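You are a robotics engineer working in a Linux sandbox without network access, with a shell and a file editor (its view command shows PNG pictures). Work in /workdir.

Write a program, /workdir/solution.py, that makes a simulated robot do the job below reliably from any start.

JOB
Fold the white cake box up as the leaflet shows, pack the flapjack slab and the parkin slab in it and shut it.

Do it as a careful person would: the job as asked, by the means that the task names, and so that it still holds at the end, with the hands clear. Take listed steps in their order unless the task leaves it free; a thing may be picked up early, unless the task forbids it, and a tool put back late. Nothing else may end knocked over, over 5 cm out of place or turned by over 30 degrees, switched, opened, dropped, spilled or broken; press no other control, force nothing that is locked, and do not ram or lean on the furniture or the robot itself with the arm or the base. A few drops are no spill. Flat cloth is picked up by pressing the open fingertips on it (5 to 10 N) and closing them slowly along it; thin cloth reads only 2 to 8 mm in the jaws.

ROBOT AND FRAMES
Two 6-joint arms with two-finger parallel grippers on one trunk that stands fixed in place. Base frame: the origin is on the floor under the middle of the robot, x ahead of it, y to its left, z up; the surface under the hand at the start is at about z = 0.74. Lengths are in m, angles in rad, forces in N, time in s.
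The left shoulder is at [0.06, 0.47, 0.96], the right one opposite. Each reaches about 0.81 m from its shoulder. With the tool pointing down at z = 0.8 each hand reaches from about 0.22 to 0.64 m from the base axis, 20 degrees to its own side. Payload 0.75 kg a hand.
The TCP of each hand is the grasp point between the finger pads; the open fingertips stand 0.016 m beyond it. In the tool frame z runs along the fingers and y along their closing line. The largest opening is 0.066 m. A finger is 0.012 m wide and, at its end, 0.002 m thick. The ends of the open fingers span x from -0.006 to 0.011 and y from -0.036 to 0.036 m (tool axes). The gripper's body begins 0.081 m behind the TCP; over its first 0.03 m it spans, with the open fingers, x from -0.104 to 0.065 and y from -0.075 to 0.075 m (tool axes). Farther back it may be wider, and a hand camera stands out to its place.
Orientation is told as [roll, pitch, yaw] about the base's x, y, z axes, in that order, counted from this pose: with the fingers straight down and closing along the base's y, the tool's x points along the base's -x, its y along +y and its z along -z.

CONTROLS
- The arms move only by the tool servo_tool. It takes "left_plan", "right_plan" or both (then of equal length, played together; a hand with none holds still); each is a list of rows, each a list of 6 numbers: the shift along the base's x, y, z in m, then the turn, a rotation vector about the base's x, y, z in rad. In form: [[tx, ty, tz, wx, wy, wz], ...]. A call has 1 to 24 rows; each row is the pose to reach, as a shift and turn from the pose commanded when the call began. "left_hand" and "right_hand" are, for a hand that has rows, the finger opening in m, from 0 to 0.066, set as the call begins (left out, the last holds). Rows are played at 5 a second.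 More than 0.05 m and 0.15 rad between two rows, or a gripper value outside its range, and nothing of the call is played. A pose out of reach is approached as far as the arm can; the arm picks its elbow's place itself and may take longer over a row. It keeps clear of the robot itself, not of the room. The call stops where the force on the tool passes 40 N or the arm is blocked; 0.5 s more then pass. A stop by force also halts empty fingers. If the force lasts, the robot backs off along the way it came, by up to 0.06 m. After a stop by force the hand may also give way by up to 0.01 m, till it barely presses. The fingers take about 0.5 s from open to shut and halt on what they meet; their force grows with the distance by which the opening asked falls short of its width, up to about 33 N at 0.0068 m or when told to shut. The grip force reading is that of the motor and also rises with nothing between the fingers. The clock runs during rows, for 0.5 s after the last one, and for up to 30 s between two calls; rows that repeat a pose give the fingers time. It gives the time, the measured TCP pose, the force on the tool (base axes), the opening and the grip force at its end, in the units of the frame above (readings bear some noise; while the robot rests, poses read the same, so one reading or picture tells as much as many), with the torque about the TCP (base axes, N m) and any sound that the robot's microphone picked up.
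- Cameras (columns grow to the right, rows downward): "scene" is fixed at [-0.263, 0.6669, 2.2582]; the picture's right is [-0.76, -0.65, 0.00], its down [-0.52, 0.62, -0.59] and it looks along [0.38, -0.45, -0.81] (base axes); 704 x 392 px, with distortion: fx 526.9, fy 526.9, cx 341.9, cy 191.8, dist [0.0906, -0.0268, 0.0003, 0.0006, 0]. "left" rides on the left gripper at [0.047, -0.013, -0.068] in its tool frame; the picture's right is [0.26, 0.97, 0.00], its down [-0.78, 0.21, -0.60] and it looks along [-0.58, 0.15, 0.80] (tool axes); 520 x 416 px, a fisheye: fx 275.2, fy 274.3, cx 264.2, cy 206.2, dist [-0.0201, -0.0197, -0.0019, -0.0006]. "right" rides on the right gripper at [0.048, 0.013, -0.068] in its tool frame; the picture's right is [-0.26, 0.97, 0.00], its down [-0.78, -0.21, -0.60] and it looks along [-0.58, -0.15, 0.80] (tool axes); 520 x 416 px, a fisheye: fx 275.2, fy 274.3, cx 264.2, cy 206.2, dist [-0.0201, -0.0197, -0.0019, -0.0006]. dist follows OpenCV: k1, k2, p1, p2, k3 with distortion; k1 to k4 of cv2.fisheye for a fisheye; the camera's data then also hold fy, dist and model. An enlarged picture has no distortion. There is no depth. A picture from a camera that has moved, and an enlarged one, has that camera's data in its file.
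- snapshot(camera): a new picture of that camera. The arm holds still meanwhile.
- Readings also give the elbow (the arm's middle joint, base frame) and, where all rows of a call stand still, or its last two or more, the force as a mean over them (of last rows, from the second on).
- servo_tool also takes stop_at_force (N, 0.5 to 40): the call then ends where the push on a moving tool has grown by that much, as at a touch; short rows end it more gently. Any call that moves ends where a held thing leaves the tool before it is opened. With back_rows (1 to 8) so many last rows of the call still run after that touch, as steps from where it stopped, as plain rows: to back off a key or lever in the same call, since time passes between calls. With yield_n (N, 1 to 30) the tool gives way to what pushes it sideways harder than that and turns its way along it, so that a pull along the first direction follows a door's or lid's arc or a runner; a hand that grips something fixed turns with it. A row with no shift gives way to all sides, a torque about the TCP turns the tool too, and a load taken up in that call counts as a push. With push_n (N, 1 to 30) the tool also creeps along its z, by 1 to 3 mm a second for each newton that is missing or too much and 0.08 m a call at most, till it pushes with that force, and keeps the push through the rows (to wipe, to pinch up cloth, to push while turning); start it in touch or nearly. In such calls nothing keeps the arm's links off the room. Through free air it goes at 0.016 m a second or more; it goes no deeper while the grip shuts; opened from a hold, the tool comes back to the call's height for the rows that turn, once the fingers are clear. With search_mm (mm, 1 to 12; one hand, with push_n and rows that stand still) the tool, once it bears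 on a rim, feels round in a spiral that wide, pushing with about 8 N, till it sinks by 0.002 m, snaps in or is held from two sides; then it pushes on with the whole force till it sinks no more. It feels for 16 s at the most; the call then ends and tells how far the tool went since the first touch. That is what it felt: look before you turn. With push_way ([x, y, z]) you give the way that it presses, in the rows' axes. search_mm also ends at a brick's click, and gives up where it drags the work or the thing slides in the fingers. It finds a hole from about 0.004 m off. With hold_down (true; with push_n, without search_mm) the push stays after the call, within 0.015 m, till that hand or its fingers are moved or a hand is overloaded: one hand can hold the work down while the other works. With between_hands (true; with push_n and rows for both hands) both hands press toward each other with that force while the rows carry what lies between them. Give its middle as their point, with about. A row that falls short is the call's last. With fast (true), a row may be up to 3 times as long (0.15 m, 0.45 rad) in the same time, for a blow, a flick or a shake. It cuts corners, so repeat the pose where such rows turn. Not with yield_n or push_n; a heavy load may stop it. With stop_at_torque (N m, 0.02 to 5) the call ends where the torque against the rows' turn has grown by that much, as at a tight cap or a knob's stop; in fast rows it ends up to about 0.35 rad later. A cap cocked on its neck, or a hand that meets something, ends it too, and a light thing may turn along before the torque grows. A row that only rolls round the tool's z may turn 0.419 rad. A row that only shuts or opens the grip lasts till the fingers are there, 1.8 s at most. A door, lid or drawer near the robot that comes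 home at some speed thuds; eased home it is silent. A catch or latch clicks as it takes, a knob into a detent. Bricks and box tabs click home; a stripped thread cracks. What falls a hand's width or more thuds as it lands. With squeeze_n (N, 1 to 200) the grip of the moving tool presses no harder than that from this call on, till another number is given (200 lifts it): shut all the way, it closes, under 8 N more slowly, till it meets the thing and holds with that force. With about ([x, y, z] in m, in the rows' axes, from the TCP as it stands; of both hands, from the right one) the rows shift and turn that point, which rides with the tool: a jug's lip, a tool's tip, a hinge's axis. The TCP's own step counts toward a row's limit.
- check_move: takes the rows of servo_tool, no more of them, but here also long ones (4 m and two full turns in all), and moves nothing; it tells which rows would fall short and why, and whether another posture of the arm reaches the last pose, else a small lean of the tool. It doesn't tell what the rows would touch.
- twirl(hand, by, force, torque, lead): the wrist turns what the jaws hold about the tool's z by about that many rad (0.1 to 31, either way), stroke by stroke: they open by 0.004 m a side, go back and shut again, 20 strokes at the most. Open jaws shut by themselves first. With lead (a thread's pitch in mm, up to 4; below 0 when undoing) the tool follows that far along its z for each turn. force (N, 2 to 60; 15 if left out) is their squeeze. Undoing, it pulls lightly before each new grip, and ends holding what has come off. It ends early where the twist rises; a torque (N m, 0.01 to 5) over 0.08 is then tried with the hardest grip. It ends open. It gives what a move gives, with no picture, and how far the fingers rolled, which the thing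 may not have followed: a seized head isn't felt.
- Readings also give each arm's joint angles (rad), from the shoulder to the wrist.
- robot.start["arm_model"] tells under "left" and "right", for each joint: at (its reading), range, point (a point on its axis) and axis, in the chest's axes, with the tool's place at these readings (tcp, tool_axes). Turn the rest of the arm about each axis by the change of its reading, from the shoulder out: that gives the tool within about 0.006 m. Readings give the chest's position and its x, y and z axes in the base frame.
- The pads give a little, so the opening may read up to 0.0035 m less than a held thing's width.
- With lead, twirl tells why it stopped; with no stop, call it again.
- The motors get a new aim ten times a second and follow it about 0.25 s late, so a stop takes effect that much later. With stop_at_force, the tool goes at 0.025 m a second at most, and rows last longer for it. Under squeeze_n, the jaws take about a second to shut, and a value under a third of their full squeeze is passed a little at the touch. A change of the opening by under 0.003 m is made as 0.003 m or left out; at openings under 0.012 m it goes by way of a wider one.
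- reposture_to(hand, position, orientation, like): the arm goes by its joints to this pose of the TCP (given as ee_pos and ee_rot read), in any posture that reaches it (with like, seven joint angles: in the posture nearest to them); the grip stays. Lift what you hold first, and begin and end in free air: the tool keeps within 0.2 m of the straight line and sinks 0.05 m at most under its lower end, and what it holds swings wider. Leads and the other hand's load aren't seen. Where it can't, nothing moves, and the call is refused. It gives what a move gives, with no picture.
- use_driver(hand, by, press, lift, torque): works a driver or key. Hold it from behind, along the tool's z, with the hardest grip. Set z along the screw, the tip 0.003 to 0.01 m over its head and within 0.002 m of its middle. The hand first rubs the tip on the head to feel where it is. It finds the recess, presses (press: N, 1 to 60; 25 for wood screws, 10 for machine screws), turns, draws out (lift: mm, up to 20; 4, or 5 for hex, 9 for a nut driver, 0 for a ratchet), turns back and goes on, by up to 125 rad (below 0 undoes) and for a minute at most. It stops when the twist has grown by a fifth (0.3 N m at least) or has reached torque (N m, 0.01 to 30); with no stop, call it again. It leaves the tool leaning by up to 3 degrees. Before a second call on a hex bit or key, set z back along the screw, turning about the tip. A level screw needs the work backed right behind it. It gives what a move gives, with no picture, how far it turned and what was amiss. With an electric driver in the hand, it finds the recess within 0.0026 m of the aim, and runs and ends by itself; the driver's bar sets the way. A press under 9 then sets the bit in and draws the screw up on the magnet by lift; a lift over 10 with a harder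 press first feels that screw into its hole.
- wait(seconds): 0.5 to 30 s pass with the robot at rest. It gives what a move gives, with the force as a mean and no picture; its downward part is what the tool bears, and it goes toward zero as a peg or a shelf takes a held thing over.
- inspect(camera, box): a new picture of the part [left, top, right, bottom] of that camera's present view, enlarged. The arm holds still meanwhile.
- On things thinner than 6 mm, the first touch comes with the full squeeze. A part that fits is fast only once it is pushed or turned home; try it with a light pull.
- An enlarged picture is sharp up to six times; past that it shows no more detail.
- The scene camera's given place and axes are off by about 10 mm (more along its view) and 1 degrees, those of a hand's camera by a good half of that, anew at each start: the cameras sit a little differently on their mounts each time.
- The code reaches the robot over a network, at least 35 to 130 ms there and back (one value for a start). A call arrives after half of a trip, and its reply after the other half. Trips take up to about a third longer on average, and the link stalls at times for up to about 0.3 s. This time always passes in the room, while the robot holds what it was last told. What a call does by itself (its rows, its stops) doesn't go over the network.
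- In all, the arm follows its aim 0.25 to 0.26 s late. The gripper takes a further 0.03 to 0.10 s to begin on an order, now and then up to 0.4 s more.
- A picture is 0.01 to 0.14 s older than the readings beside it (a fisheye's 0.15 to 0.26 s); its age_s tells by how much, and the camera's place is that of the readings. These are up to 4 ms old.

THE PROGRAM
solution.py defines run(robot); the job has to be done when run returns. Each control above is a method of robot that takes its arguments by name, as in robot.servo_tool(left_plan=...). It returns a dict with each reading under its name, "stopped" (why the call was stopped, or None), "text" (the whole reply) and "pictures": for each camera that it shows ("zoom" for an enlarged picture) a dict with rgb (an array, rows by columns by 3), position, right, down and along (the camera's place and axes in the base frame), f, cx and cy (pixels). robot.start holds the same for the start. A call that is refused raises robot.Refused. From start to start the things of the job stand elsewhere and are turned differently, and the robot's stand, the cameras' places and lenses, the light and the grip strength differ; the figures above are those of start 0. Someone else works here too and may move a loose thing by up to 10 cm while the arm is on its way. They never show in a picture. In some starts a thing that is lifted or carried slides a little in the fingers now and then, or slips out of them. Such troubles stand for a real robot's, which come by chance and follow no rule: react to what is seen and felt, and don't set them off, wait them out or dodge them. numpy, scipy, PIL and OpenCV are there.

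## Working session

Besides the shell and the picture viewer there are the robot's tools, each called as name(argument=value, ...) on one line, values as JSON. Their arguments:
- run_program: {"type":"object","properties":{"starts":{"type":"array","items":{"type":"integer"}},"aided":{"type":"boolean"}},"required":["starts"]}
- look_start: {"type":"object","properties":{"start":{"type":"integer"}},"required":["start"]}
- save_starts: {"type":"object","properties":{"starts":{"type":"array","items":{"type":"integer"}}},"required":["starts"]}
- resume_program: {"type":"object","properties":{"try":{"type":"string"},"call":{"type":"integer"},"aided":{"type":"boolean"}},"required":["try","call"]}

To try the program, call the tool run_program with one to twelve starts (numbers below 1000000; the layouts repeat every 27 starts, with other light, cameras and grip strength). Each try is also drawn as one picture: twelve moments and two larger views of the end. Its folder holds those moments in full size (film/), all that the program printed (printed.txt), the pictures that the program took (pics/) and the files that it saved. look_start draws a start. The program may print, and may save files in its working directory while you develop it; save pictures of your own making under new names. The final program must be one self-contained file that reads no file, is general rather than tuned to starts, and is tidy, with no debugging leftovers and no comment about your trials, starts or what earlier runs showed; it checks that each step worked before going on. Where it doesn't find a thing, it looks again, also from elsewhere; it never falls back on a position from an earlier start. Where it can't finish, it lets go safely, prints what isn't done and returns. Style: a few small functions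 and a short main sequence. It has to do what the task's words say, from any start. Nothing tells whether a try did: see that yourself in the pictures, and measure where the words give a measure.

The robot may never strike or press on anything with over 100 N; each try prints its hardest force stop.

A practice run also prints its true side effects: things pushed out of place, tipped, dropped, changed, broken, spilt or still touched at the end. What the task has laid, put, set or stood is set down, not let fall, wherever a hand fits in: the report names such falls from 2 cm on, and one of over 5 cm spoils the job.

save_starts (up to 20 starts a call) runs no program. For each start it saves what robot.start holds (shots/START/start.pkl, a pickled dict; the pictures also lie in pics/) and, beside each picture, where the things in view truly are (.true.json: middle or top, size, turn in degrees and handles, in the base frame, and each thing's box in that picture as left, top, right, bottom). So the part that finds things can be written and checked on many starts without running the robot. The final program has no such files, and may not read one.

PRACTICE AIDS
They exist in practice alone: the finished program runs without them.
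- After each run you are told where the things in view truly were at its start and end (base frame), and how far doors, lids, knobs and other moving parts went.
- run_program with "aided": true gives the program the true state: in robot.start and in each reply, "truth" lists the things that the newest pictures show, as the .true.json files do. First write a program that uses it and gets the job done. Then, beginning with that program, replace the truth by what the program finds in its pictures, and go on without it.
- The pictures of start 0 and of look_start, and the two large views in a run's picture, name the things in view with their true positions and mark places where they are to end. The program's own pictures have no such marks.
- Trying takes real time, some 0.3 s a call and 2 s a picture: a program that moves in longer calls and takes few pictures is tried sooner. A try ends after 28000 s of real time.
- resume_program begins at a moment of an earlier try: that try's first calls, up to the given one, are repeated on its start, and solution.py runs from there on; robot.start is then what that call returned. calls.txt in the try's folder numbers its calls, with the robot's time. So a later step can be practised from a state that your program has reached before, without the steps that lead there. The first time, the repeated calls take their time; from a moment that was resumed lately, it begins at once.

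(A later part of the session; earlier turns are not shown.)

```bash
cd /workdir/dev; cat steps.py steps2.py steps3.py
```

```text
# ---------------------------------------------------------------- moves of a hand

FRONT, BACK = "right", "left"  # the hands at the box's front and at its lid
SHUT, HARD = 0.0, 200


def at(x, y, yaw, angles=None):
    return Box(on_table(x, y, np.radians(yaw)), angles)


def tipped(box, edge, degrees, angles=()):
    """The box tipped up about the line x = edge of its blank."""
    return box.changed(spin(box.pose, put(box.pose, (edge, 0, 0)), box.pose[:3, 1] * np.sign(edge), degrees), angles)


def down(force):
    return (0, 0, -force)


def path_of(name, grip, *stages):
    """Stops for a hand that holds a panel while the box goes through stages, each a box or (box, push)."""
    stages, stops = [s if isinstance(s, tuple) else (s, FREE) for s in stages], []
    for (a, push_a), (b, push_b) in zip(stages[:1] + stages, stages):
        for t in np.arange(1, 5) / 4 if stops else [1]:
            box = Box(blend(a.pose, b.pose, t), {k: a.angles[k] + (b.angles[k] - a.angles[k]) * t for k in CREASES})
            stops.append((box.place(name) @ grip, vec(*push_a) * (1 - t) + vec(*push_b) * t))
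    return stops


def wrist_for(arm, poses):
    """Of the wrist's two postures at the first pose, the one that keeps farther from the joints' ends along all."""
    def room(q):
        least = joint_room(q)
        for A, B in zip(poses, poses[1:]):
            for t in (0.25, 0.5, 0.75, 1):
                q = arm.joints(blend(A, B, t), q)
                least = min(least, joint_room(q))
        return least

    q = arm.joints(poses[0])
    if q is None:
        raise Failed(f"the {arm.hand} arm cannot reach its work")
    return max(q, flipped(q), key=room)


def park(rig, hand):
    """Stand a hand at its own end of the table, its camera toward the work."""
    rig.posture(hand, pose(lean(SIGN[hand] * 90, 30), (340, -SIGN[hand] * 340, 1040)))


def come(rig, hand, path, opening, back=35, up=90):
    """Bring a free hand to the start of a path: by its joints to above it, then down, then along its fingers."""
    poses = [stop[0] if isinstance(stop, tuple) else stop for stop in path]
    T = poses[0]
    above = raised(backed(T, back), up)
    rig.posture(hand, above, wrist_for(rig.arms[hand], [above, backed(T, back)] + poses))
    rig.reach(hand, backed(T, back), grip=opening, step=18, within=2.5)
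    rig.reach(hand, T, step=8)


def shut(rig, hand, squeeze=HARD):
    """Close the fingers where the hand stands; the opening that is left."""
    arm = rig.arms[hand]
    rig.move(hand, arm.tool(arm.aim), grip=SHUT, hold=4, squeeze_n=squeeze)
    return arm.opening


def leave(rig, hand, opening=50, back=55, up=70):
    """Open the fingers and draw the hand back along them, then up."""
    arm = rig.arms[hand]
    T = arm.tool(arm.aim)
    rig.move(hand, (T, FREE), grip=opening, hold=3)
    rig.move(hand, backed(T, back), raised(backed(T, back), up), step=15)


# ---------------------------------------------------------------- folding

def pinch_ear(rig, box, x, tilt):
    """Raise a front ear off the table: one fingertip presses it by its crease, the other lifts its end."""
    opening, inner = 58, vec(8.3 if tilt > 0 else -1.5, 29, 15)
    T = box.pose @ tool_at((x, -78.5, CARD - 0.3), rx(np.radians(1.9)) @ lean(0, tilt), inner)
    rig.posture(FRONT, raised(T, 100), rig.arms[FRONT].joints(T, REST))
    rig.reach(FRONT, raised(T, 25), grip=opening, step=18, within=4)
    rig.reach(FRONT, raised(T, 7), step=6)
    rig.move(FRONT, T, (T, down(19)), step=4, hold=1);note(rig,FRONT,'pressed',inner)
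    rig.move(FRONT, T, grip=42, squeeze_n=10, hold=5);note(rig,FRONT,'shut',inner)
    T = T @ pose(p=(0, (opening - rig.arms[FRONT].opening) / 2, 0))
    crease = put(box.pose, (0, -73.3, CARD / 2))
    rig.move(FRONT, *[(spin(T, crease, -box.pose[:3, 0], a), down(p)) for a, p in ((15, 19), (30, 17), (42, 14), (55, 12))], hold=12);note(rig,FRONT,'rolled',inner)
    T = rig.arms[FRONT].tool(rig.arms[FRONT].aim)
    rig.move(FRONT, (T, down(6)), grip=OPEN, hold=2)
    rig.move(FRONT, (raised(T, 8), FREE), raised(T, 100), step=15)


def roll_side(rig, helper, hand, showing, rolling):
    """The helper tips the blank up; the other hand takes the side that then sticks up and rolls it over till it sets."""
    come(rig, helper, showing, 52)
    shut(rig, helper);note(rig,helper,'shut',TIP,1)
    rig.move(helper, *showing, step=14)
    come(rig, hand, rolling, 60, back=50, up=10);note(rig,hand,'at side',TIP,1)
    shut(rig, hand)
    leave(rig, helper, OPEN, back=60, up=10)
    park(rig, helper)
    rig.move(hand, *rolling[:13], step=8);note(rig,hand,'90',TIP,1)
    rig.move(hand, *rolling[13:-4], step=8)
    rig.call("wait", seconds=12);note(rig,hand,'top',TIP,1)
    rig.move(hand, *rolling[-4:], step=8)
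    leave(rig, hand)
    park(rig, hand)


def fold_far_side(rig, box):
    box = box.changed(angles={"far front ear": 38})
    flat = at(345, 80, 0, box.angles)
    showing = path_of("far front ear", hold(107, -106, 90, 90), box, tipped(box, -130, 12), tipped(flat, -130, 40), tipped(flat, -130, 70))
    rolling = path_of("far side", hold(98, 38, 180, -90), *[
        (tipped(flat, -130, tip, {"far side": fold}), down(push))
        for tip, fold, push in ((68, 0, 0), (55, 30, 3), (30, 60, 3), (0, 90, 6), (0, 115, 7), (0, 139, 8), (0, 88, 2))])
    roll_side(rig, FRONT, BACK, showing, rolling)


def fold_near_side(rig, box):
    box = box.changed(angles={"near front ear": 42})
    flat = at(317, 15, 0, box.angles)
    showing = path_of("near front ear", hold(-107, -106, 110, 90), box, tipped(box, 118, 20), tipped(flat, 118, 42))
    rolling = path_of("near side", hold(-98, 42, 0, 90), *[
        (tipped(at(x, y, 0, box.angles), 118, tip, {"near side": fold}), down(push))
        for x, y, tip, fold, push in ((317, 15, 40, 0, 0), (325, 30, 34, 32, 3), (345, 70, 18, 62, 3), (365, 110, 0, 90, 6),
                                      (365, 110, 0, 115, 7), (365, 110, 0, 139, 8), (365, 110, 0, 88, 2))])
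    roll_side(rig, FRONT, BACK, showing, rolling)


def holding_side(box, angle):
    return path_of("near side", hold(-99, 15, -32, -90), box.changed(angles={"near side": angle}))[0][0]


def steady(rig, box, goal):
    """The back hand takes the near side, slides the box to goal and presses it down there."""
    path = [holding_side(box, box.angles["near side"]), holding_side(goal, 90)]
    come(rig, BACK, path, 40, back=50, up=30)
    shut(rig, BACK)
    rig.move(BACK, path[1], (path[1], down(12)), step=12)


def ear_sweep(box, name, R, top):
    """Stops for shut fingers that sweep an ear round by its top edge."""
    x, y = np.sign(PANELS[name][3][0])
    stops = []
    for angle in np.linspace(box.angles[name] - 15, top, 8):
        frame = box.changed(angles={name: angle}).place(name)
        point = put(frame, (x * 128, y * 103, -10.5))
        stops.append((tool_at(point, box.pose[:3, :3] @ R, vec(2.4, 0, 1)), frame[:3, 2] * np.clip(angle / 40, 0, 3)))
    return stops


def fold_ear(rig, hand, box, name, R, top=135):
    stops = ear_sweep(box, name, R, top)
    come(rig, hand, stops, SHUT, back=0, up=50)
    rig.move(hand, *stops[1:], step=8)
    rig.call("wait", seconds=6);note(rig,hand,'swept',TIP,1)
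    rig.move(hand, stops[5], (stops[4][0], FREE), raised(stops[4][0], 50), step=10)


def fold_front_ears(rig, box):
    goal = at(375, 10, 0, {**box.angles, "near side": 90})
    steady(rig, box, goal)
    for name, heading in (("far front ear", 90), ("near front ear", 115)):
        fold_ear(rig, FRONT, goal, name, lean(heading, 25))


def chain_stop(box, wall, roll, tilt, opening, force):
    """The inner fingertip on the inner wall, with the front wall and the two creases of its top at these angles."""
    frame = box.changed(angles={"front wall": wall, "wall top": roll, "inner wall": roll}).place("inner wall")
    R = box.pose[:3, :3] @ rx(np.radians(tilt)) @ DOWN
    return tool_at(put(frame, (0, -164, 0)), R, TIP + (0, opening / 2 + 1, 0)), frame[:3, 2] * force


def roll_front(rig, box):
    lifted = box.changed(spin(box.pose, put(box.pose, (0, 76.5, 0)), -box.pose[:3, 0], 9))
    T = chain_stop(box, 0, 0, 48, 0, 0)[0]
    under = raised(T, 8)
    rig.move(BACK, (holding_side(box, 90), FREE), holding_side(lifted, 90))
    come(rig, FRONT, [box.pose @ pose(p=(0, -35, 0)) @ inv(box.pose) @ under, chain_stop(box, 90, 90, 0, 8, 0)], SHUT, back=15, up=60);note(rig,FRONT,'before',TIP,1)
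    rig.move(FRONT, under, chain_stop(lifted, 20, 4, 48, 0, 1), step=8);note(rig,FRONT,'scooped',TIP,1)
    rig.play({BACK: rig.line(BACK, [holding_side(box, 90), (holding_side(box, 90), down(14))], 4),
              FRONT: rig.line(FRONT, [chain_stop(box, 45, 11, 42, 0, 3)], 6)});note(rig,FRONT,'lowered',TIP,1)
    rig.move(FRONT, chain_stop(box, 55, 14, 38, 44, 3), grip=44, step=9, hold=1)
    rig.move(FRONT, *[chain_stop(box, wall, roll, tilt, 44, force) for wall, roll, tilt, force in
                      ((75, 19, 30, 4), (90, 25, 24, 5), (91, 35, 18, 6), (91, 45, 12, 6), (90, 55, 5, 6))], step=5)
    rig.move(FRONT, chain_stop(box, 90, 65, 0, 35, 6), grip=35, squeeze_n=HARD, step=5)


def press(rig, hand, box, x, y, R, force):
    """Hold the card down with the shut fingertips."""
    T = box.place('back wall') @ tool_at((x, y, CARD), R, min(TIP_CORNERS, key=lambda c: (R @ c)[2]))
    come(rig, hand, [raised(T, 8)], SHUT, back=0, up=70)
    rig.move(hand, T, (T, down(force)), step=4)


TIP_CORNERS = [vec(x, y, 15) for x in (-1.5, 8.3) for y in (-1.8, 1.8)]


class Edge:
    """Stops for an open hand whose outer fingertip works at the free edge of a flat panel."""
    OPENING = 44

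    def __init__(self, box, name, along, roll, rock, slant, tilt):
        parent, way, self.crease, outline = PANELS[name]
        self.pose, self.out, self.length = box.place(parent), vec(*way, 0), (outline @ way).max() - self.crease
        self.along, self.roll, self.rock, self.slant, self.tilt = along, roll, rock, slant, tilt

    def stop(self, reach, height, inward, upward, slant, tilt=10, yaw=0, corner=0):
        out, side = self.out, np.cross((0, 0, 1), self.out)
        R = lean(np.degrees(np.arctan2(out[1], out[0])), 0, self.roll)
        R = rz(np.radians(yaw)) @ turn(side * np.radians(tilt)) @ turn(out * np.radians(slant)) @ R
        tip = self.tip = vec(3.4 + 4.9 * corner * np.sign(R[:, 0] @ side), self.OPENING / 2 * np.sign(R[:, 1] @ out), 15)
        T = self.pose @ tool_at(out * (self.crease + reach) + np.abs(side) * self.along + (0, 0, height), R, tip)
        return T, self.pose[:3, :3] @ (vec(0, 0, upward) - out * inward)

    def catching(self):
        """One corner of the tip lifts the edge a little by friction, and the other corner swings in under it."""
        L, s = self.length, self.rock
        return [self.stop(L + gap, height, inward, upward, s * slant, 10, s * yaw, s) for gap, height, inward, upward, slant, yaw in
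                ((8, 7, 0, 0, 0, 12), (8, 0, 0, -1, 0, 12), (0, 0, 4, -1, 0, 12), (0, 0, 18, -1, 0, 12), (0, 5, 18, 1, 20, 12), (0, 5, 18, 2, 20, -3))]

    def pushing(self, degrees, force=5):
        a, L, t = np.radians(degrees), self.length, np.clip((degrees - 45) / 45, 0, 1)
        slant, tilt = 20 * self.rock * (1 - t) + self.slant * t, np.interp(degrees, (0, 30), (10, self.tilt))
        if degrees < 50:
            return self.stop(L * np.cos(a), L * np.sin(a) - 4, np.interp(degrees, (15, 45), (18, 9)), 3, slant, tilt, -3 * self.rock, -self.rock)
        reach, height = 0.7 * L * np.cos(a) + 1.5 * np.sin(a), 1.5 + 0.7 * L * np.sin(a) - 1.5 * np.cos(a)
        return self.stop(reach, height, force * np.sin(a), force * np.cos(a), slant, tilt, 0, -np.sign(slant))


def persist(rig, hand, stop, rounds=2):
    """Lead the joints on by what they fall short of a stop under load."""
    arm = rig.arms[hand]
    for _ in range(rounds):
        arm.learn_sag()
        rig.move(hand, stop, hold=2)


def turn_up(rig, hand, edge, top, name):
    rising = [edge.pushing(a) for a in (15, 30, 45, *np.linspace(85, top, 5))]
    come(rig, hand, edge.catching() + rising, edge.OPENING, back=0, up=60)
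    sag = rig.arms[hand].sag
    for k,stop in enumerate(edge.catching()[1:]+rising[:3]):
        rig.move(hand, stop, step=3);angle(rig,hand,name,k,edge.tip)
    rig.move(hand, *rising[3:], step=5, hold=2);angle(rig,hand,name,'top')
    persist(rig, hand, rising[-1])
    rig.call("wait", seconds=5);angle(rig,hand,name,'held')
    rig.arms[hand].sag = sag
    clear = edge.stop(20, 0.7 * edge.length + 6, 0, 0, edge.slant, edge.tilt)
    rig.move(hand, (rising[5][0], FREE), (rising[3][0], FREE), clear, step=8)


def panel_grip(box, name, along, R):
    """Tool pose that holds an upright panel by its faces."""
    parent, way, crease, _ = PANELS[name]
    return box.place(parent) @ tool_at(vec(*way, 0) * crease + vec(*np.abs(way[::-1]), 0) * along + (0, 0, 18), R)


def fold_panel(rig, box, name, lifter, top, holder, goal=None):
    press(rig, FRONT, box, *holder, 27)
    box = peek(rig, 'pressed')
    edge = Edge(box, name, *lifter)
    turn_up(rig, BACK, edge, top, name)
    if goal is not None:
        R = edge.pose[:3, :3].T @ edge.stop(0, 0, 0, 0, edge.slant, 0)[0][:3, :3]
        rig.move(BACK, panel_grip(box, name, edge.along, R), hold=1)
        shut(rig, BACK)
    leave(rig, FRONT, SHUT, 30, 80)
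    park(rig, FRONT)
    if goal is not None:
        rig.move(BACK, panel_grip(goal, name, edge.along, R), step=10, hold=2)
    leave(rig, BACK, edge.OPENING, 40, 50)
    park(rig, BACK)


def front_grip(box):
    return box.pose @ tool_at((0, -73.2, 22), DOWN)


def seat_tabs(rig, box):
    T = box.pose @ tool_at((0, -72, 51), lean(90, 0))
    come(rig, FRONT, [raised(T, 10)], SHUT, back=0, up=50)
    rig.move(FRONT, T, (T, down(20)), step=4, hold=3);note(rig,FRONT,'seat',TIP,1)
    rig.move(FRONT, (T, FREE), raised(T, 50), step=10)


def fold_back_ears(rig, box):
    goal = at(350, -90, 0, box.angles)
    come(rig, FRONT, [front_grip(box), front_grip(goal)], 40, back=40, up=30)
    shut(rig, FRONT)
    rig.move(FRONT, front_grip(goal), (front_grip(goal), down(12)), step=12)
    for name, heading in (("far back ear", -70), ("near back ear", -110)):
        fold_ear(rig, BACK, goal, name, lean(heading, 30))
    leave(rig, FRONT, 40, 45, 30)
    park(rig, BACK)
    park(rig, FRONT)


def rocked(box, tray, lid=0):
    """The box with its tray and its back wall at these angles from the table; box is where it lies when flat."""
    return box.changed(spin(box.pose, put(box.pose, (0, 76.5, CARD / 2)), -box.pose[:3, 0], tray), {"back wall": tray + lid})


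def tipping(box, degrees, force, gap=0, roll=90):
    frame = rocked(box, degrees).pose
    return tool_at(put(frame, (0, -78.5 - gap, 20)), box.pose[:3, :3] @ lean(90, 45, roll)), frame[:3, :3] @ (0, force, force / 10)


def leaning(x, y, roll):
    """Tool axes with the hand leaning toward x and y by these angles."""
    return turn(np.radians([-y, x, 0])) @ lean(roll, 0)


def raise_back(rig, box):
    press(rig, BACK, box, 0, 113, leaning(3, 36, 120), 22)
    stops = [tipping(box, 0, 0, 10), tipping(box, 0, 9)] + [tipping(box, a, 9) for a in np.linspace(10, 90, 9)]
    come(rig, FRONT, stops, SHUT, back=15, up=60)
    rig.move(FRONT, stops[1], hold=3);note(rig,FRONT,'0',TIP,1)
    rig.move(FRONT, *stops[2:5], step=6);note(rig,FRONT,'30',TIP,1)
    rig.move(FRONT, *stops[5:8], step=8);note(rig,FRONT,'60',TIP,1)
    rig.move(FRONT, *stops[8:], step=8);note(rig,FRONT,'90',TIP,1)
    rig.call("wait", seconds=5)
    rig.move(FRONT, *[tipping(box, a, 3) for a in (75, 60, 50)], tipping(box, 45, 0, 12), step=8);note(rig,FRONT,'back',TIP,1)
    leave(rig, FRONT, SHUT, 20, 30)
    park(rig, FRONT)
    leave(rig, BACK, SHUT, 30, 60)
    park(rig, BACK)
```

```bash
cd /workdir/dev; for f in slab.py dbg.py e18.py e21.py e22.py e23.py mk.py cal11.py flat.py lib.py mont.py; do echo "### $f"; cat $f; done
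```

```text
### slab.py


# ---------------------------------------------------------------- the slabs

def slab_grip(rig, hand, slab, height):
    """Of the two upright grips across a slab, the one that suits the wrist."""
    options = [slab @ tool_at((0, 0, height), lean(heading, 0)) for heading in (0, 180)]
    return max(options, key=lambda T: joint_room(rig.arms[hand].joints(T)) - abs(rig.arms[hand].joints(T)[5]))


def shift_slab(rig, hand, slab, x, y):
    T = slab_grip(rig, hand, slab, 5)
    goal = tool_at((x, y, TABLE + 5), lean(0, 0))
    come(rig, hand, [T], OPEN, back=35, up=40)
    shut(rig, hand, 4);note(rig,hand,'slab')
    rig.move(hand, raised(T, 10), raised(goal, 10), step=15, hold=2);note(rig,hand,'carried')
    rig.move(hand, goal, hold=2)
    leave(rig, hand, OPEN, back=30, up=50)
### dbg.py


import pickle,base64,traceback
np.set_printoptions(precision=1,suppress=True,linewidth=220)
LOC={'':(0,0),'left lid wing':(-95.3,199.4),'right lid wing':(95.3,199.4),'lid':(0,196.3),'left back ear':(-105.4,100.3),'right back ear':(105.4,100.3),'back wall':(0,100.8),'lid flap':(0,287.2),'right front ear':(105.5,-102.3),'left front ear':(-105.5,-102.3),'front wall':(0,-100.8),'left side':(-105.7,0),'right side':(105.7,0),'wall top':(0,-128.1),'inner wall':(0,-155.1)}
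SHORT={'left lid wing':'Lw','right lid wing':'Rw','lid':'lid','left back ear':'Lb','right back ear':'Rb','back wall':'back','lid flap':'flap','right front ear':'Rf','left front ear':'Lf','front wall':'front','left side':'L','right side':'R','wall top':'top','inner wall':'inner'}
def true_flat(T):
    D={t['name'][15:]:t['centre'][:2] for t in T if t['name'].startswith('white') and 'centre' in t}
    A=np.array([LOC[k] for k in D]);B=np.array(list(D.values()))*1000;a=A-A.mean(0);b=B-B.mean(0)
    th=np.arctan2((a[:,0]*b[:,1]-a[:,1]*b[:,0]).sum(),(a*b).sum())
    return on_table(*(B.mean(0)-rz(th)[:2,:2]@A.mean(0)),th)
class Spy:
    def __init__(s,robot,n=0): s.robot=robot;s.start=robot.start;s.Refused=robot.Refused;s.n=n;s.log=[];s.last=robot.start
    def __getattr__(s,name):
        def f(**k):
            s.n+=1;r=getattr(s.robot,name)(**k);s.last=r
            s.log.append((s.n,name,k,{a:(v if a!='pictures' else {n:{a:b for a,b in p.items() if a!='rgb'} for n,p in v.items()}) for a,v in r.items()}))
            if name=='servo_tool':
                extra=[l for l in r['text'].split('\n') if not l.startswith(('time','left_','right_','chest','left joints','right joints'))]
                extra=[l[:200] for l in extra if not l.startswith('stops so far')]
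                if extra: print('   NOTE',s.n,extra)
            return r
        return f
def checkpoint(rig,name):
    d={k:v for k,v in rig.__dict__.items() if k not in('robot','arms','scene0')};d['arms']={h:dict(a.__dict__) for h,a in rig.arms.items()};d['heard']=''
    if 'state' in d: d['state']=(d['state'].pose,d['state'].angles)
    pickle.dump((rig.robot.n,d),open(f'ck_{name}.pkl','wb'));print('CHECKPOINT',name,rig.robot.n)
def begin(robot):
    if 'RESUME' not in globals():
        rig=Rig(Spy(robot));rig.scene0=View(robot.start['pictures']['scene']);return rig
    n,d=pickle.loads(base64.b64decode(RESUME));d=dict(d);rig=Rig.__new__(Rig);rig.robot=Spy(robot,n);rig.arms={}
    for h,a in d.pop('arms').items(): rig.arms[h]=Arm.__new__(Arm);rig.arms[h].push=np.zeros(3);rig.arms[h].__dict__.update(a)
    if 'state' in d: d['state']=Box(*d['state'])
    rig.__dict__.update(d);rig.scene0=rig.picture('scene');return rig
def truth(rig,tag='',cams=('scene',),width=None):
    A={};b=None
    for c in cams:
        if c=='scene':
            u=rig.scene0.project(put(rig.box,(0,30,40)));w=width or rig.scene0.focal[0]*620/np.linalg.norm(rig.scene0.pose[:3,3]-rig.box[:3,3]);w=min(w,700);h=w*392/704
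            u=np.clip(u,(w/2,h/2),(704-w/2,392-h/2));rig.picture('scene',[int(u[0]-w/2),int(u[1]-h/2),int(u[0]+w/2),int(u[1]+h/2)])
        else: rig.picture(c)
        for t in rig.robot.last.get('truth',[]):
            if 'now' in t and t['name'][15:] in SHORT: A[SHORT[t['name'][15:]]]=t['now']
            if t['name']=='white cake box': b=t;rig.true_box=on_table(t['centre'][0]*1000,t['centre'][1]*1000,np.radians(t['yaw']))
    print(rig.robot.n,tag,'|',' '.join(f'{k}={A[k]:.1f}' for k in('L','R','Lf','Rf','front','top','inner','Lb','Rb','back','lid','Lw','Rw','flap') if k in A and abs(A[k])>0.6),'|',b and (b['centre'],b['yaw'],b['tilt']))
    return A,b
def show(rig,h,tag='',part=TIP):
    a=rig.arms[h];B=inv(rig.box)
    print(rig.robot.n,tag,h,'tip',put(B@a.tool(),part),'aim',put(B@a.tool(a.aim),part),'F',B[:3,:3]@a.force,'open %.1f'%a.opening)
def guarded(f):
    def run(robot):
        rig=begin(robot)
        try: f(rig)
        except Exception: traceback.print_exc(file=__import__('sys').stdout)
        pickle.dump(rig.robot.log,open('log.pkl','wb'))
    return run
NAMES={'far side':'right side','near side':'left side','far front ear':'right front ear','near front ear':'left front ear','far back ear':'right back ear','near back ear':'left back ear','far wing':'right lid wing','near wing':'left lid wing','flap':'lid flap','base':''}
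def true_state(T,box):
    D={t['name'][15:]:t for t in T if t['name'].startswith('white')};key=lambda n:NAMES.get(n,n)
    box=box.changed(angles={n:D[key(n)]['now'] for n in CREASES if 'now' in D.get(key(n),{})})
    N=[n for n in PANELS if 'centre' in D.get(key(n),{})];b0=box.changed(np.eye(4))
    A=np.array([put(b0.place(n),(*LOC[key(n)],1.5)) for n in N]);B=np.array([D[key(n)]['centre'] for n in N])*1000
    if len(N)<3: return box
    R=Rotation.align_vectors(B-B.mean(0),A-A.mean(0))[0].as_matrix();T=pose(R,B.mean(0)-R@A.mean(0))
    if R[2,2]>.9995 and abs(T[2,3]-740)<2: T=on_table(*T[:2,3],np.arctan2(R[1,0],R[0,0]))
    return box.changed(T)
def peek(rig,tag='',cams=HANDS):
    T=[]
    for c in cams:
        if c=='scene':
            u=rig.scene0.project(put(rig.state.pose,(0,30,60)));w=min(rig.scene0.focal[0]*700/np.linalg.norm(rig.scene0.pose[:3,3]-rig.state.pose[:3,3]),700);h=w*392/704
            u=np.clip(u,(w/2,h/2),(704-w/2,392-h/2));rig.picture('scene',[int(u[0]-w/2),int(u[1]-h/2),int(u[0]+w/2),int(u[1]+h/2)])
        else: rig.picture(c)
        T+=rig.robot.last.get('truth',[])
    b=rig.state=true_state(T,rig.state);seen={t['name'][15:] for t in T if 'now' in t}
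    print(rig.robot.n,tag,'|',' '.join(f"{SHORT[NAMES.get(k,k)]}={v:.0f}{'' if NAMES.get(k,k) in seen else '?'}" for k,v in b.angles.items() if abs(v)>1),'|',b.pose[:3,3]-(0,0,740),np.degrees(turn_of(b.pose[:3,:3])))
    return b
def note(rig,h,tag,part=TIP,cam=0):
    a=rig.arms[h];r=rig.robot.last;g,m=r.get(h+'_gripper_force'),r.get(h+'_moment')
    if cam: peek(rig,tag,HANDS)
    print('   ',rig.robot.n,tag,h[0],put(inv(rig.state.pose)@a.tool(),part),'off',put(a.tool(),part)-put(a.tool(a.aim),part),'F',a.force,'M',m,'w %.1f'%a.opening,g)
def true_slab(rig,h,name):
    rig.picture('scene');T=list(rig.robot.last['truth']);rig.picture(h);T+=rig.robot.last['truth']
    t=[t for t in T if t['name'].startswith(name)][0];print(t)
    return on_table(t['centre'][0]*1000,t['centre'][1]*1000,np.radians(t['yaw']))
def angle(rig,h,name,tag,part=TIP):
    rig.picture(h);a=rig.arms[h];t=[t for t in rig.robot.last.get('truth',[]) if t['name']=='white cake box '+NAMES.get(name,name)]
    print('   ',rig.robot.n,tag,'%.1f'%t[0]['now'] if t else '?','tip',put(inv(rig.state.place(PANELS[name][0]))@a.tool(),part),'off',put(a.tool(),part)-put(a.tool(a.aim),part),'F',a.force)
### e18.py
@guarded
def run(rig):
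    box=at(375,11,0,{**rig.state.angles,'near side':90})
    roll_front(rig,box);checkpoint(rig,'r65')
    def P(w,z,tilt=0): return box.pose@tool_at((0,-78,z),rx(np.radians(tilt))@DOWN,TIP-(0,w/2,0))
    rig.move(FRONT,(P(28,15),down(2)),grip=28,step=5);note(rig,FRONT,'28',TIP,1)
    rig.move(FRONT,(P(20,10),FREE),grip=0,step=5,hold=3);note(rig,FRONT,'low',TIP,1)
    for t in (6,12,18):
        rig.move(FRONT,P(rig.arms[FRONT].opening,10,t),step=5,hold=2);note(rig,FRONT,f'tilt {t}',TIP,1)
    rig.move(FRONT,P(rig.arms[FRONT].opening,10,0),step=5,hold=2);note(rig,FRONT,f'tilt 0',TIP,1)
    leave(rig,FRONT,30);park(rig,FRONT);b=peek(rig,'front');checkpoint(rig,'front')
### e21.py
def slide(rig, box, goal):
    come(rig, FRONT, [front_grip(box), front_grip(goal)], 40, back=40, up=30)
    shut(rig, FRONT)
    rig.move(FRONT, front_grip(goal), step=12,hold=2)
    leave(rig, FRONT, 40, 45, 30)
@guarded
def run(rig):
    box=rig.state
    leave(rig,FRONT,0,20,80)
    slide(rig,box,at(420,-100,0,box.angles));park(rig,FRONT);box=peek(rig,'slid')
    press(rig,FRONT,box,-10,150,lean(68,28,65),20);note(rig,FRONT,'press',TIP,1)
    turn_up(rig,BACK,Edge(box,'near wing',225,35,90),155,'near wing')
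    park(rig,BACK);leave(rig,FRONT,0,20,80);park(rig,FRONT);box=peek(rig,'nw');checkpoint(rig,'wings')
    slide(rig,box,at(385,-100,0,box.angles));park(rig,FRONT);box=peek(rig,'slid')
    press(rig,FRONT,box,-25,145,lean(81,32,-20),20);note(rig,FRONT,'press',TIP,1);checkpoint(rig,'pressed')
    turn_up(rig,BACK,Edge(box,'flap',10,22,90),130,'flap',25)
    park(rig,BACK);leave(rig,FRONT,0,20,80);park(rig,FRONT);box=peek(rig,'flap',('left','right','scene'));checkpoint(rig,'flap')
### e22.py
def edge_stop(box,name,along,reach,height,inward,downward,tilt=10,slant=0,yaw=0,roll=90,corner=0):
    _, way, place, _ = PANELS[name]
    out = vec(*way, 0)
    side = np.cross((0, 0, 1), out)
    R = rz(np.radians(yaw))@turn(side * np.radians(tilt)) @ turn(out * np.radians(slant)) @ lean(np.degrees(np.arctan2(out[1], out[0])), 0, roll)
    y=25*np.sign(R[:,1]@out)
    finger=sorted([vec(x,y,15) for x in (-1.5,8.3)],key=lambda c:(R@c)@side)[corner]
    T = box.pose @ tool_at(out * (place + reach) + np.abs(side) * along + (0, 0, height), R, finger)
    return (T, box.pose[:3, :3] @ -(out * inward + (0, 0, downward))),finger
@guarded
def run(rig):
    box=rig.state;L=38.8;n='flap'
    S=lambda *a,**k:edge_stop(box,n,10,*a,corner=1,**k)[0]
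    c=edge_stop(box,n,10,0,0,0,0,corner=1)[1]
    come(rig,BACK,[S(L+9,7,0,0,yaw=12)],50,back=0,up=60)
    rig.move(BACK,S(L+9,0,0,3,yaw=12),S(L,0,2,3,yaw=12),S(L,0,10,1,yaw=12),step=3,hold=2);angle(rig,BACK,n,'edge',c)
    rig.move(BACK,S(L,5,10,-2,yaw=12,slant=22),step=2,hold=2);angle(rig,BACK,n,'rocked',c)
    rig.move(BACK,S(L,5,10,-2,yaw=-3,slant=22),step=2,hold=2);angle(rig,BACK,n,'under',c)
    for a in (15,30,45):
        r=np.radians(a)
        rig.move(BACK,S(L*np.cos(r),L*np.sin(r),10,-5*np.cos(r),slant=22),step=4,hold=2);angle(rig,BACK,n,f'a{a}',c)
    rig.move(BACK,S(L+6,25,0,0,slant=22),step=4,hold=2);angle(rig,BACK,n,'off',c)
### e23.py
@guarded
def run(rig):
    box=rig.state
    fold_panel(rig,box,'near wing',(231,-90,1,17,22),160,(34,178,leaning(-11,-28,-17)),at(371,-142,0));box=peek(rig,'nw');checkpoint(rig,'nw')
### mk.py
#!/usr/bin/env python3
import sys,glob,base64,pickle,os
os.chdir('/workdir/dev');src=''
for a in sys.argv[1:]:
    if a.startswith('@'):
        run,name=a[1:].split(':');f=glob.glob(f'/workdir/runs/{run}*/ck_{name}.pkl');assert len(f)==1,f
        raw=open(f[0],'rb').read();src+=f'\nRESUME={base64.b64encode(raw)!r}\n'
        import pickletools
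        n=[arg for op,arg,_ in pickletools.genops(raw) if op.name.startswith('BININT')][0]
        print('resume',f[0].split('/')[3],n)
    else: src+=open(a+'.py').read()
open('../solution.py','w').write(src);compile(src,'s','exec')
### cal11.py

CAL={'left': ([-1.65986, -4.395465, 1.433824, 0.004979, 0.001974, -0.00259, 0.007686, -0.002628, 0.006618, -0.035728, -0.021215, 0.049674], [[0.2546788, -0.7725897, -0.5815874, 47.8061903], [0.9670197, 0.2013549, 0.1559777, -3.6283039], [-0.0034013, -0.6021307, 0.7983903, -67.0895397], [0.0, 0.0, 0.0, 1.0]]), 'right': ([-0.164242, -0.460759, -1.308608, 9.6e-05, 0.00332, 0.000826, 0.001778, 0.001805, -0.006441, -0.000209, -0.000289, 0.005243], [[-0.2616692, -0.7740816, -0.576478, 47.5316149], [0.9651486, -0.2072863, -0.1597513, 12.8041726], [0.0041645, -0.598189, 0.8013442, -70.2537358], [0.0, 0.0, 0.0, 1.0]])}
### flat.py


HALF=np.array([(0,-176),(28.5,-176),(30.5,-179),(60.5,-179),(62.5,-176),(75.5,-176),(79,-131.3),(79,-124.6),(83.3,-124.6),(83.3,-82),(82,-76.5),(82,-73.3),(84.7,-73.3),(84.7,-131.7),(118,-131.7),(128,-111.5),(128,-73.3),(130,-73.3),(130,73.3),(128,73.3),(128,108),(118,127.3),(85,127.3),(85,73.3),(82,73.3),(82,124.7),(78.3,124.7),(78.3,130),(85.5,131.3),(93.5,136.5),(101.5,145.5),(109.7,158),(117.7,173.7),(117.7,244.5),(78.3,259.7),(78.3,267.8),(72,267.8),(61,306.6),(0,306.6)])
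OUTLINE=np.r_[HALF,HALF[-2:0:-1]*[-1,1]]
CARD=2.7
def _samples():
    P=[];N=[]
    for a,b in zip(OUTLINE,np.roll(OUTLINE,-1,0)):
        l=np.linalg.norm(b-a);n=np.array([b[1]-a[1],a[0]-b[0]])/l
        if l<9 or (81<abs(a[0]+b[0])/2<86 and abs(n[0])>.9): continue
        m=max(1,int(l/4)-1)
        for t in (np.arange(m)+1)/(m+1): P.append([*(a+(b-a)*t),0]);N.append([*n,0])
    return np.array(P),np.array(N)
SP,SN=_samples()
def flat_edges(view,cam,span):
    """cam: camera pose in the blank's frame"""
    P=SP.copy();P[:,2]=CARD*(((cam[:3,3]-P)*SN).sum(1)<0)
    u,n=view.across(P,np.cross([0,0,1],SN),cam)
    s=np.arange(-span-3,span+3.1,.5);C=view.colours(u[:,None]+s[:,None]*n[:,None]);B=C[...,2];R=C[...,0];r=B/(R+1)
    g=np.nan_to_num(B[:,5:-7]-B[:,7:-5]);ok=(r[:,:-12]>0.75)&(B[:,:-12]>80)&(r[:,12:]<0.72)&(R[:,12:]>50)&(B[:,12:]<0.7*B[:,:-12])
    sc=g*ok*np.exp(-(s[6:-6]/span)**2);good=(sc.max(1)>4)&(put(inv(cam),P)[:,2]>10)
    return P[good],(u+(s[6]+peak(sc,g)/2)[:,None]*n)[good],n[good]
def flat_fit(view,box,spread=vec(10,10,10,.06,.06,.06),spans=(45,30,20,12,6,3)):
    x=np.zeros(6);C=inv(box)@view.pose
    for span in spans:
        P,U,n=flat_edges(view,C@nudge(x),span)
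        x=fit(lambda x:np.r_[((view.project(P,C@nudge(x))-U)*n).sum(1),x/spread*span/6],x,spread,span/5)
    e=((view.project(P,C@nudge(x))-U)*n).sum(1);ok=abs(e)<1.2
    return P[ok],U[ok],n[ok]
ARM_SPREAD=np.r_[8,8,4,np.radians([.7,.7,.7,1,1,1,3,3,1.5])]
def fit_arm(arm,views,box):
    def miss(x): return np.concatenate([((v.project(v.edges[0],inv(box)@arm.tool(v.q,x)@arm.mount)-v.edges[1])*v.edges[2]).sum(1) for v in views])
    for soft in (10,2,1):
        arm.error=fit(lambda x:np.r_[miss(x),x/ARM_SPREAD*0.9],arm.error,ARM_SPREAD,soft)
    return np.median(abs(miss(arm.error)))
def park_pose(h): return pose(lean(0,0),(330,-SIGN[h]*480,1030))
def look_poses(arm,box):
    s=SIGN[arm.hand];out=[]
    for heading,tilt,roll,dist,y in((58,15,0,230,-20),(100,25,70,190,0),(100,35,120,170,-30),(20,25,120,180,20),(20,20,-100,180,0),(75,25,-120,180,20),(90,15,-60,220,0)):
        R=lean(s*heading,tilt,s*roll);look=R@unit(vec(-0.3,0,0.95));target=put(box,(0,30,0))+vec(0,-s*y,0)
        T=tool_at(target-look*dist,R,MOUNT[arm.hand][:3,3]);T[2,3]=max(T[2,3],810)
        if joint_room(arm.joints(T))>0.12: out.append(T)
    return out
def calibrate(rig,box):
    for h in HANDS:
        arm=rig.arms[h];views=[]
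        for T in look_poses(arm,box):
            tr=rig.swing(h,T);rig.play({h:tr+tr[-1:]*2},rest=True);arm.learn_sag()
            views.append(rig.picture(h))
        arm.mount,q=find_mount(arm,views)
        for v in views: v.pose=arm.tool(v.q)@arm.mount;v.edges=flat_fit(v,box)
        m=fit_arm(arm,views,box)
        for v in views: v.edges=flat_fit(v,box,spans=(4,3)) if not setattr(v,'pose',arm.tool(v.q)@arm.mount) else None
        m=fit_arm(arm,views,box)
        print(h,'mount',q,len(views),[len(v.edges[0]) for v in views],'px',round(m,2),np.round(arm.error[:3],1),np.round(np.degrees(arm.error[3:]),1))
        rig.play({h:rig.swing(h,park_pose(h))},rest=True);arm.learn_sag()
### lib.py
import sys,pickle,glob,os,json,time
for m in ('core','see','box','track'): exec(open(f'/workdir/dev/{m}.py').read())
np.set_printoptions(precision=2,suppress=True,linewidth=200)
def load(f):
    d=json.load(open(f[:-4]+'.json'));d['rgb']=cv2.imread(f)[...,::-1].copy();return View(d)
def arms(run):
    n,d=pickle.load(open(sorted(glob.glob(glob.glob('/workdir/runs/'+run+'*')[0]+'/ck_*.pkl'))[0],'rb'));A={}
    for h in HANDS: A[h]=Arm.__new__(Arm);A[h].__dict__.update(d['arms'][h])
    return A,d
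def shots(run):
    """(call number, hand, view, reply, last readings) of each hand picture of a run"""
    R=glob.glob(f'/workdir/runs/{run}*')[0];log=pickle.load(open(R+'/log.pkl','rb'));out=[]
    for h in HANDS:
        S=[];last=None
        for n,name,k,r in log:
            if 'left_ee_pos' in r: last=r
            if name=='snapshot' and k['camera']==h: S.append((n,r,last))
        fs=[f for f in sorted(glob.glob(R+f'/pics/*_{h}.png')) if '000_' not in f];fs=fs[len(fs)-len(S):]
        for (n,r,last),f in zip(S,fs):
            v=load(f);v.file=f;v.hand=h;v.n=n;v.reply=r;v.last=last
            v.q=inverse(h,v.given@inv(MOUNT[h]),np.delete(last[h+'_joint angles'],2) if last else REST);out.append(v)
    return sorted(out,key=lambda v:v.n)
def overlay(v,box,cam,s=1.5,found=None):
    im=cv2.resize(v.rgb[...,::-1],None,fx=s,fy=s,interpolation=cv2.INTER_CUBIC).copy();idx,p,u,n=silhouette(v,box,cam)
    for i,a in zip(idx,u): cv2.circle(im,tuple(np.int32(((a+.5)*s-.5)*8)),9,(0,0,255) if found is None or i not in found else (0,160,0),-1,cv2.LINE_AA,3)
    cv2.putText(im,str(getattr(v,'n','')),(5,18),0,.6,(0,255,255),2);return im
def sheet(ims,cols):
    ims=list(ims)+[ims[0]*0]*(-len(ims)%cols);cv2.imwrite('/tmp/m.png',np.vstack([np.hstack(ims[i:i+cols]) for i in range(0,len(ims),cols)]))
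### mont.py
import sys,glob,cv2,numpy as np,os
def mont(fs,cols,out='/tmp/m.png',scale=1):
    ims=[cv2.imread(f) for f in fs]
    h=max(i.shape[0] for i in ims);w=max(i.shape[1] for i in ims)
    W=np.zeros((h*((len(ims)+cols-1)//cols),w*cols,3),np.uint8)
    for k,(i,f) in enumerate(zip(ims,fs)):
        i=i.copy();cv2.putText(i,os.path.basename(f)[:-4],(5,18),0,0.6,(0,255,255),2)
        W[k//cols*h:k//cols*h+i.shape[0],k%cols*w:k%cols*w+i.shape[1]]=i
    if scale!=1: W=cv2.resize(W,None,fx=scale,fy=scale,interpolation=cv2.INTER_AREA)
    cv2.imwrite(out,W)
if __name__=='__main__':
    run=sorted(glob.glob('/workdir/runs/*'),key=os.path.getmtime)[-1] if sys.argv[1]=='last' else glob.glob('/workdir/runs/'+sys.argv[1]+'*')[0]
    fs=[f for f in sorted(glob.glob(run+'/pics/'+sys.argv[2]+'.png')) if not os.path.basename(f).startswith('000')]
    if len(sys.argv)>5: fs=eval('fs['+sys.argv[5]+']')
    print(run,len(fs));mont(fs,int(sys.argv[3]),scale=float(sys.argv[4]) if len(sys.argv)>4 else 1)
```

```bash
cd /workdir/dev; cat chk.py c6.py c7.py c8.py; ls /workdir /workdir/runs | head -80; ls /workdir/runs/043*/ /workdir/runs/043*/film
```

```text
import sys
for m in ('core','box'): exec(open(f'/workdir/dev/{m}.py').read())
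from scipy.spatial import cKDTree
np.set_printoptions(precision=0,suppress=True,linewidth=220)
def cuboid(x,y,z,d=9):
    g=[np.linspace(a,b,max(2,int(abs(b-a)/d)+1)) for a,b in (x,y,z)];P=np.stack(np.meshgrid(*g,indexing='ij'),-1);m=np.ones(P.shape[:3],bool);m[1:-1,1:-1,1:-1]=0;return P[m]
def fingers(w):
    out=[]
    for d in np.arange(0,81,4.):
        x0,x1=-1.5-min(d,65)*.352,8.3+min(d,55)*.204;y0=d*.094;y1=1.8+min(d,55)*.422
        for s in(-1,1): out+=[(x,s*(w/2+y),15-d) for x in np.linspace(x0,x1,4) for y in(y0,y1)]
    return np.array(out)
def body(h):
    s=SIGN[h]
    return np.r_[cuboid((-20,20),(-75,75),(-106,-81)),cuboid((40,64),(s*13-13,s*13+13),(-99,-72)),cuboid((20,45),(-10,10),(-110,-90)),cuboid((-116,-65),(-21,21),(-143,-100)),cuboid((-65,-40),(-12,12),(-130,-110)),cuboid((-40,12),(-30,30),(-138,-106)),cuboid((-22,22),(-26,26),(-220,-138))]
BODY={h:body(h) for h in HANDS}
def links(h,q):
    s=SIGN[h];up=rz(s*q[0])@ry(q[1]);e=SHOULDER[h]+up@UPPER_ARM;w=e+FOREARM*(up@ry(q[2]-np.pi/2))[:,0];c=np.linspace(e,w,20)
    return np.concatenate([c+26*d for d in np.r_[np.eye(3),-np.eye(3)]])
def card_dist(box,P,skip=()):
    best=(999,'')
    for n,(_,_,_,o) in PANELS.items():
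        if n in skip: continue
        Q=put(inv(box.place(n)),P);z=abs(Q[:,2]-1.5)-1.5;k=np.where(z<min(best[0],40))[0]
        lo,hi=o.min(0),o.max(0);d=np.linalg.norm(np.maximum(np.maximum(lo-Q[k,:2],Q[k,:2]-hi),0),axis=1)
        if len(k):
            m=np.hypot(d,np.maximum(z[k],0)).min()
            if m<best[0]: best=(m,n)
    return best
def card_points(box): return np.concatenate([put(box.place(n),np.c_[o,np.full(len(o),1.5)]) for n,(_,_,_,o) in PANELS.items()])
def leaflet(P,foot): return (foot+0.6*(P[:,2]-TABLE)-P[:,0]).min()*.86
def plate(P): return np.hypot(np.maximum(P[:,0]-172,0),np.maximum(np.maximum(P[:,2]-833,768-P[:,2]),0)).min()
LIM=dict(reach=30,room=10,j5=15,table=15,plate=35,leaf=25,card=10,fcard=3,hands=35,bleaf=20,bplate=20)
def check(tag,seq,foot=540,verbose=False,quiet=False):
    """seq: list of (box, {hand:(T,w,skip)})"""
    W={};last={}
    def low(k,v,i,note=''):
        if k not in W or v<W[k][0]: W[k]=(v,i,note)
    Q={h:[] for h in HANDS}
    for i,(box,H) in enumerate(seq):
        pts={}
        for h,(T,w,skip) in H.items():
            if h in last and h in seq[i-1][1]:
                for t in (.2,.4,.6,.8):
                    q=inverse(h,blend(seq[i-1][1][h][0],T,t),last[h])
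                    if q is not None: last[h]=q;low(h[0].upper()+'j5',abs(np.degrees(q[4])),i)
            q=inverse(h,T,last.get(h,np.array([.9,.5,1.2,0,.6,0])));c=h[0].upper()
            wr=np.linalg.norm(T[:3,3]-HAND*T[:3,2]-SHOULDER[h]);low(c+'reach',590-wr,i)
            B=put(T,BODY[h]);F=put(T,fingers(w));A=np.r_[B,F]
            if q is not None:
                r=np.minimum(q-JOINT_RANGE[:,0],JOINT_RANGE[:,1]-q);low(c+'room',np.degrees(r.min()),i,'j%d'%(r.argmin()+1));last[h]=q;Q[h].append(q);A=np.r_[A,links(h,q)];low(c+'j5',abs(np.degrees(q[4])),i)
            low(c+'table',B[:,2].min()-TABLE,i);low(c+'tip',F[:,2].min()-TABLE,i);low(c+'plate',plate(A),i);low(c+'leaf',leaflet(A,foot),i);pts[h]=A
            if box is not None:
                d,n=card_dist(box,B);low(c+'card',d,i,n);d,n=card_dist(box,F,skip);low(c+'fcard',d,i,n)
        if len(pts)==2: low('hands',cKDTree(pts['left']).query(pts['right'])[0].min(),i)
        if box is not None: P=card_points(box);low('bleaf',leaflet(P,foot),i);low('bplate',plate(P),i);low('bz',P[:,2].min()-TABLE-1.5,i)
    sc={k:v/LIM.get(k,LIM.get(k[1:])) for k,(v,i,n) in W.items() if k in LIM or k[1:] in LIM}
    if quiet: return -np.log(np.exp(-5*np.array(list(sc.values()))).sum())/5
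    print(tag,' '.join(f'{k}={v:.0f}@{i}{n}' for k,(v,i,n) in W.items() if sc.get(k,9)<1.6))
    if verbose:
        for h in HANDS:
            if Q[h]: print('   ',h,np.degrees(Q[h][0]),np.degrees(Q[h][-1]))
    return W

def optimise(tag,f,x0,sd,n=260,foot=540,seed=0):
    rng=np.random.default_rng(seed);x=np.array(x0,float);sd=np.array(sd,float);best=check('',f(*x),foot,quiet=True)
    for i in range(n):
        y=x+sd*rng.normal(size=len(x))*(rng.random(len(x))<.5)*(1-.8*i/n);v=check('',f(*y),foot,quiet=True)
        if v>best: x,best=y,v
    check(f'{tag} {best:.2f} {x}',f(*x),foot,True);return x
F,K='right','left';ALL=list(PANELS)
def at(x,y,yaw,angles={}): return Box(on_table(x,y,np.radians(yaw))).changed(angles=angles)
def tilted(b,point,axis,deg,angles={}): return b.changed(b.pose@spin(np.eye(4),point,axis,deg),angles)
exec(open('/workdir/dev/chk.py').read())
_at=at
for f in ('steps','steps2','steps3'): exec(open(f+'.py').read())
at=_at
from multiprocessing import Pool
A={k:90 for k in CREASES if 'side' in k or 'front' in k or k in('wall top','inner wall')}
A.update({'far back ear':80,'near back ear':80})
def seq(name,ang,lifter,roll,rock,tip,top,X,Y,yaw,al,sl,ti,px,py,hx,hy,hr):
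    b=at(X,Y,yaw,ang);side='side' in name
    E=Edge(b,name,al,roll,rock,sl,ti);C=E.catching()
    t=b.changed(spin(b.pose,put(b.pose,(0,76.5,1.5)),-b.pose[:3,0],tip),{'back wall':tip})
    H=b.pose@tool_at((px,py,3),turn(np.radians([-hy,hx,0]))@lean(hr,0))
    S=[((raised(C[0][0],60),0),0),(C[0],0),(C[4],5),(C[5],5)]+[(E.pushing(a),a) for a in (45,90,top)]
    return [(t.changed(angles={name:g}),{F if lifter==K else K:(H,0,['lid','base']),lifter:(s[0],44,[name,'lid','base','back wall'])}) for s,g in S]
def job(a):
    name,ang,lifter,roll,rock,tip,top,x0,foot=a
    side='side' in name;wing='wing' in name
    lo=np.array([280,-200,-20,-55 if side else 182 if wing else -45,-35,5,-65,-60 if side else 137,-40,-40,-360]);hi=np.array([450,100,20,55 if side else 232 if wing else 45,35,30,65,60 if side else 255,40,40,360])
    f=lambda x:seq(name,ang,lifter,roll,rock,tip,top,*x)
    def score(x):
        off=abs(x[3]-x[7 if side or wing else 6])
        return min(check('',f(x),foot,quiet=True),2.2)-0.004*max(off-25,0)
    rng=np.random.default_rng(1);sd=np.array([15,25,6,12,10,6,15,15,10,10,35.]);x=np.array(x0,float)
    x=max([x+np.eye(11)[10]*r for r in range(-180,180,45)],key=score);best=score(x);n=300
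    for i in range(n):
        y=np.clip(x+sd*rng.normal(size=11)*(rng.random(11)<.4)*(1-.7*i/n),lo,hi);v=score(y)
        if v>best: x,best=y,v
    check(f'{name} {lifter} roll{roll} rock{rock} tip{tip} {best:.2f} {x}',f(x),foot)
if __name__=='__main__':
  J=[]
  for roll in (90,-90):
    for rock in (1,-1):
      J.append(('near wing',{**A,'far wing':95},K,roll,rock,50,155,(410,-110,0,225,5,10,30,165,5,-30,0),540))
      J.append(('flap',{**A,'far wing':95,'near wing':95},K,roll,rock,50,130,(380,-110,0,0,0,25,0,160,0,-25,0),540))
  with Pool(2) as p: p.map(job,J,1)
exec(open('/workdir/dev/chk.py').read())
_at=at
for f in ('steps','steps2','steps3'): exec(open(f+'.py').read())
at=_at
A={k:90 for k in CREASES if 'side' in k or 'front' in k or k in('wall top','inner wall')}
A.update({'far back ear':80,'near back ear':80})
LIM.update(card=15,table=20,fcard=1.5)
for hr in (60,120,-60,-120):
  def f(py,hx,hy,hr):
    b=at(335,-90,0,A)
    return [(rocked(b,a),{K:(b.pose@tool_at((0,min(py,116),3),leaning(hx,hy,hr)),0,['back wall','lid']),F:(tipping(b,a,0,0,90)[0],0,['front wall'])}) for a in (0,90)]
  optimise('hold',f,(114,0,48,hr),(3,10,5,25),n=120)
exec(open('/workdir/dev/c6.py').read().split("if __name__")[0])
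J=[]
for roll in (90,-90):
    J.append(('far wing',A,K,roll,-1,45,155,(315,-100,0,225,-30,10,-20,170,0,-28,0),505))
    for rock in (1,-1):
      J.append(('far side',{},K,roll,rock,0,150,(310,-30,0,20,-25,10,-40,-10,-5,-28,0),505))
      J.append(('near side',{'far side':90},K,roll,rock,0,150,(420,-30,0,20,10,15,30,-10,5,-30,0),505))
with Pool(2) as p: p.map(job,J,1)
/workdir:
dev
pics
runs
shots
solution.py
start0

/workdir/runs:
003_start7
004_start11
005_start12
005_start22
006_start13
006_start6
007_start22
008_start11
009_start11
010_start11
011_start11
012_start11
013_start11
014_start11
015_start11
016_start11
017_start11
018_start11
019_start11
020_start11
021_start11
022_start11
023_start11
024_start11
025_start11
026_start11
027_start11
028_start11
029_start11
030_start11
031_start11
032_start11
033_start11
034_start11
035_start11
036_start11
037_start11
038_start11
039_start11
040_start11
041_start11
042_start11
043_start11
/workdir/runs/043_start11/:
calls.txt
ck_nw.pkl
film
film.png
log.pkl
pics
printed.txt
solution.py

/workdir/runs/043_start11/film:
00_620s.png
01_620s.png
02_620s.png
03_620s.png
04_620s.png
05_620s.png
06_656s.png
07_656s.png
08_656s.png
09_656s.png
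10_686s.png
11_686s.png
```

View /workdir/start0/pics/000_scene.png

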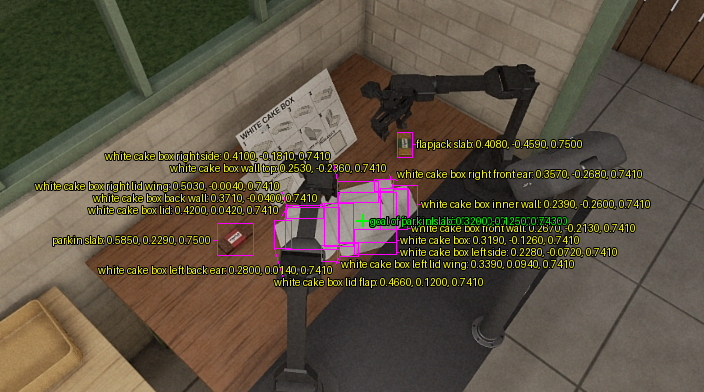

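```bash
cd /workdir/dev; cat ../runs/043*/printed.txt; python3 mont.py 043 '*' 3 0.8 -6:; ls /workdir/pics | head -30
```

```text
362 pressed | R=89 Rf=90? Rb=85 front=90 top=81 inner=98 back=37 Rw=88 L=89 Lf=90? Lb=84 | [ 424.  -157.7   46.6] [-37.2  -0.6   1.6]
    370 0 0.2 tip [-125.6  231.     0.7] off [0.1 0.  0.7] F [-4.6  6.   5.4]
    372 1 0.2 tip [-116.4  232.     0.7] off [1.3 1.  0.7] F [-5.3  4.5  2.9]
    374 2 0.3 tip [-113.7  232.3    1. ] off [4.  1.4 1. ] F [-13.3   3.7   0.7]
    376 3 5.7 tip [-113.5  232.6    4.2] off [ 4.2  1.7 -0.8] F [-6.5 -3.2 -4.5]
    378 4 7.9 tip [-114.   232.1    6. ] off [3.6 1.2 1. ] F [-15.1   8.7   0.6]
    380 5 5.9 tip [-112.5  229.7    4.4] off [ 5.   8.  -5.3] F [-7.4  0.4 -5.9]
    382 6 20.0 tip [-110.3  228.7   14.2] off [ 3.4  6.9 -5.3] F [-5.3  0.4 -6.2]
    384 7 35.0 tip [-106.5  226.4   23.1] off [ 0.9  4.6 -4.8] F [-6.6  3.9 -5.1]
    386 top 149.6 tip [-33.4 222.5  24.2] off [-2.5 -3.9  2. ] F [-3.4  0.2  6.2]
    390 held 159.2 tip [-32.  226.9  20.8] off [-1.1  0.6 -1.5] F [ 0.2 -5.   4.6]
402 nw | R=89 Rf=90? Rb=85 front=90 top=81 inner=98 back=37 Rw=88 L=89 Lf=90? Lb=84 Lw=90 | [ 377.3 -129.    46.1] [-36.5  -0.1   0.7]
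CHECKPOINT nw 402
/workdir/runs/043_start11 6
```

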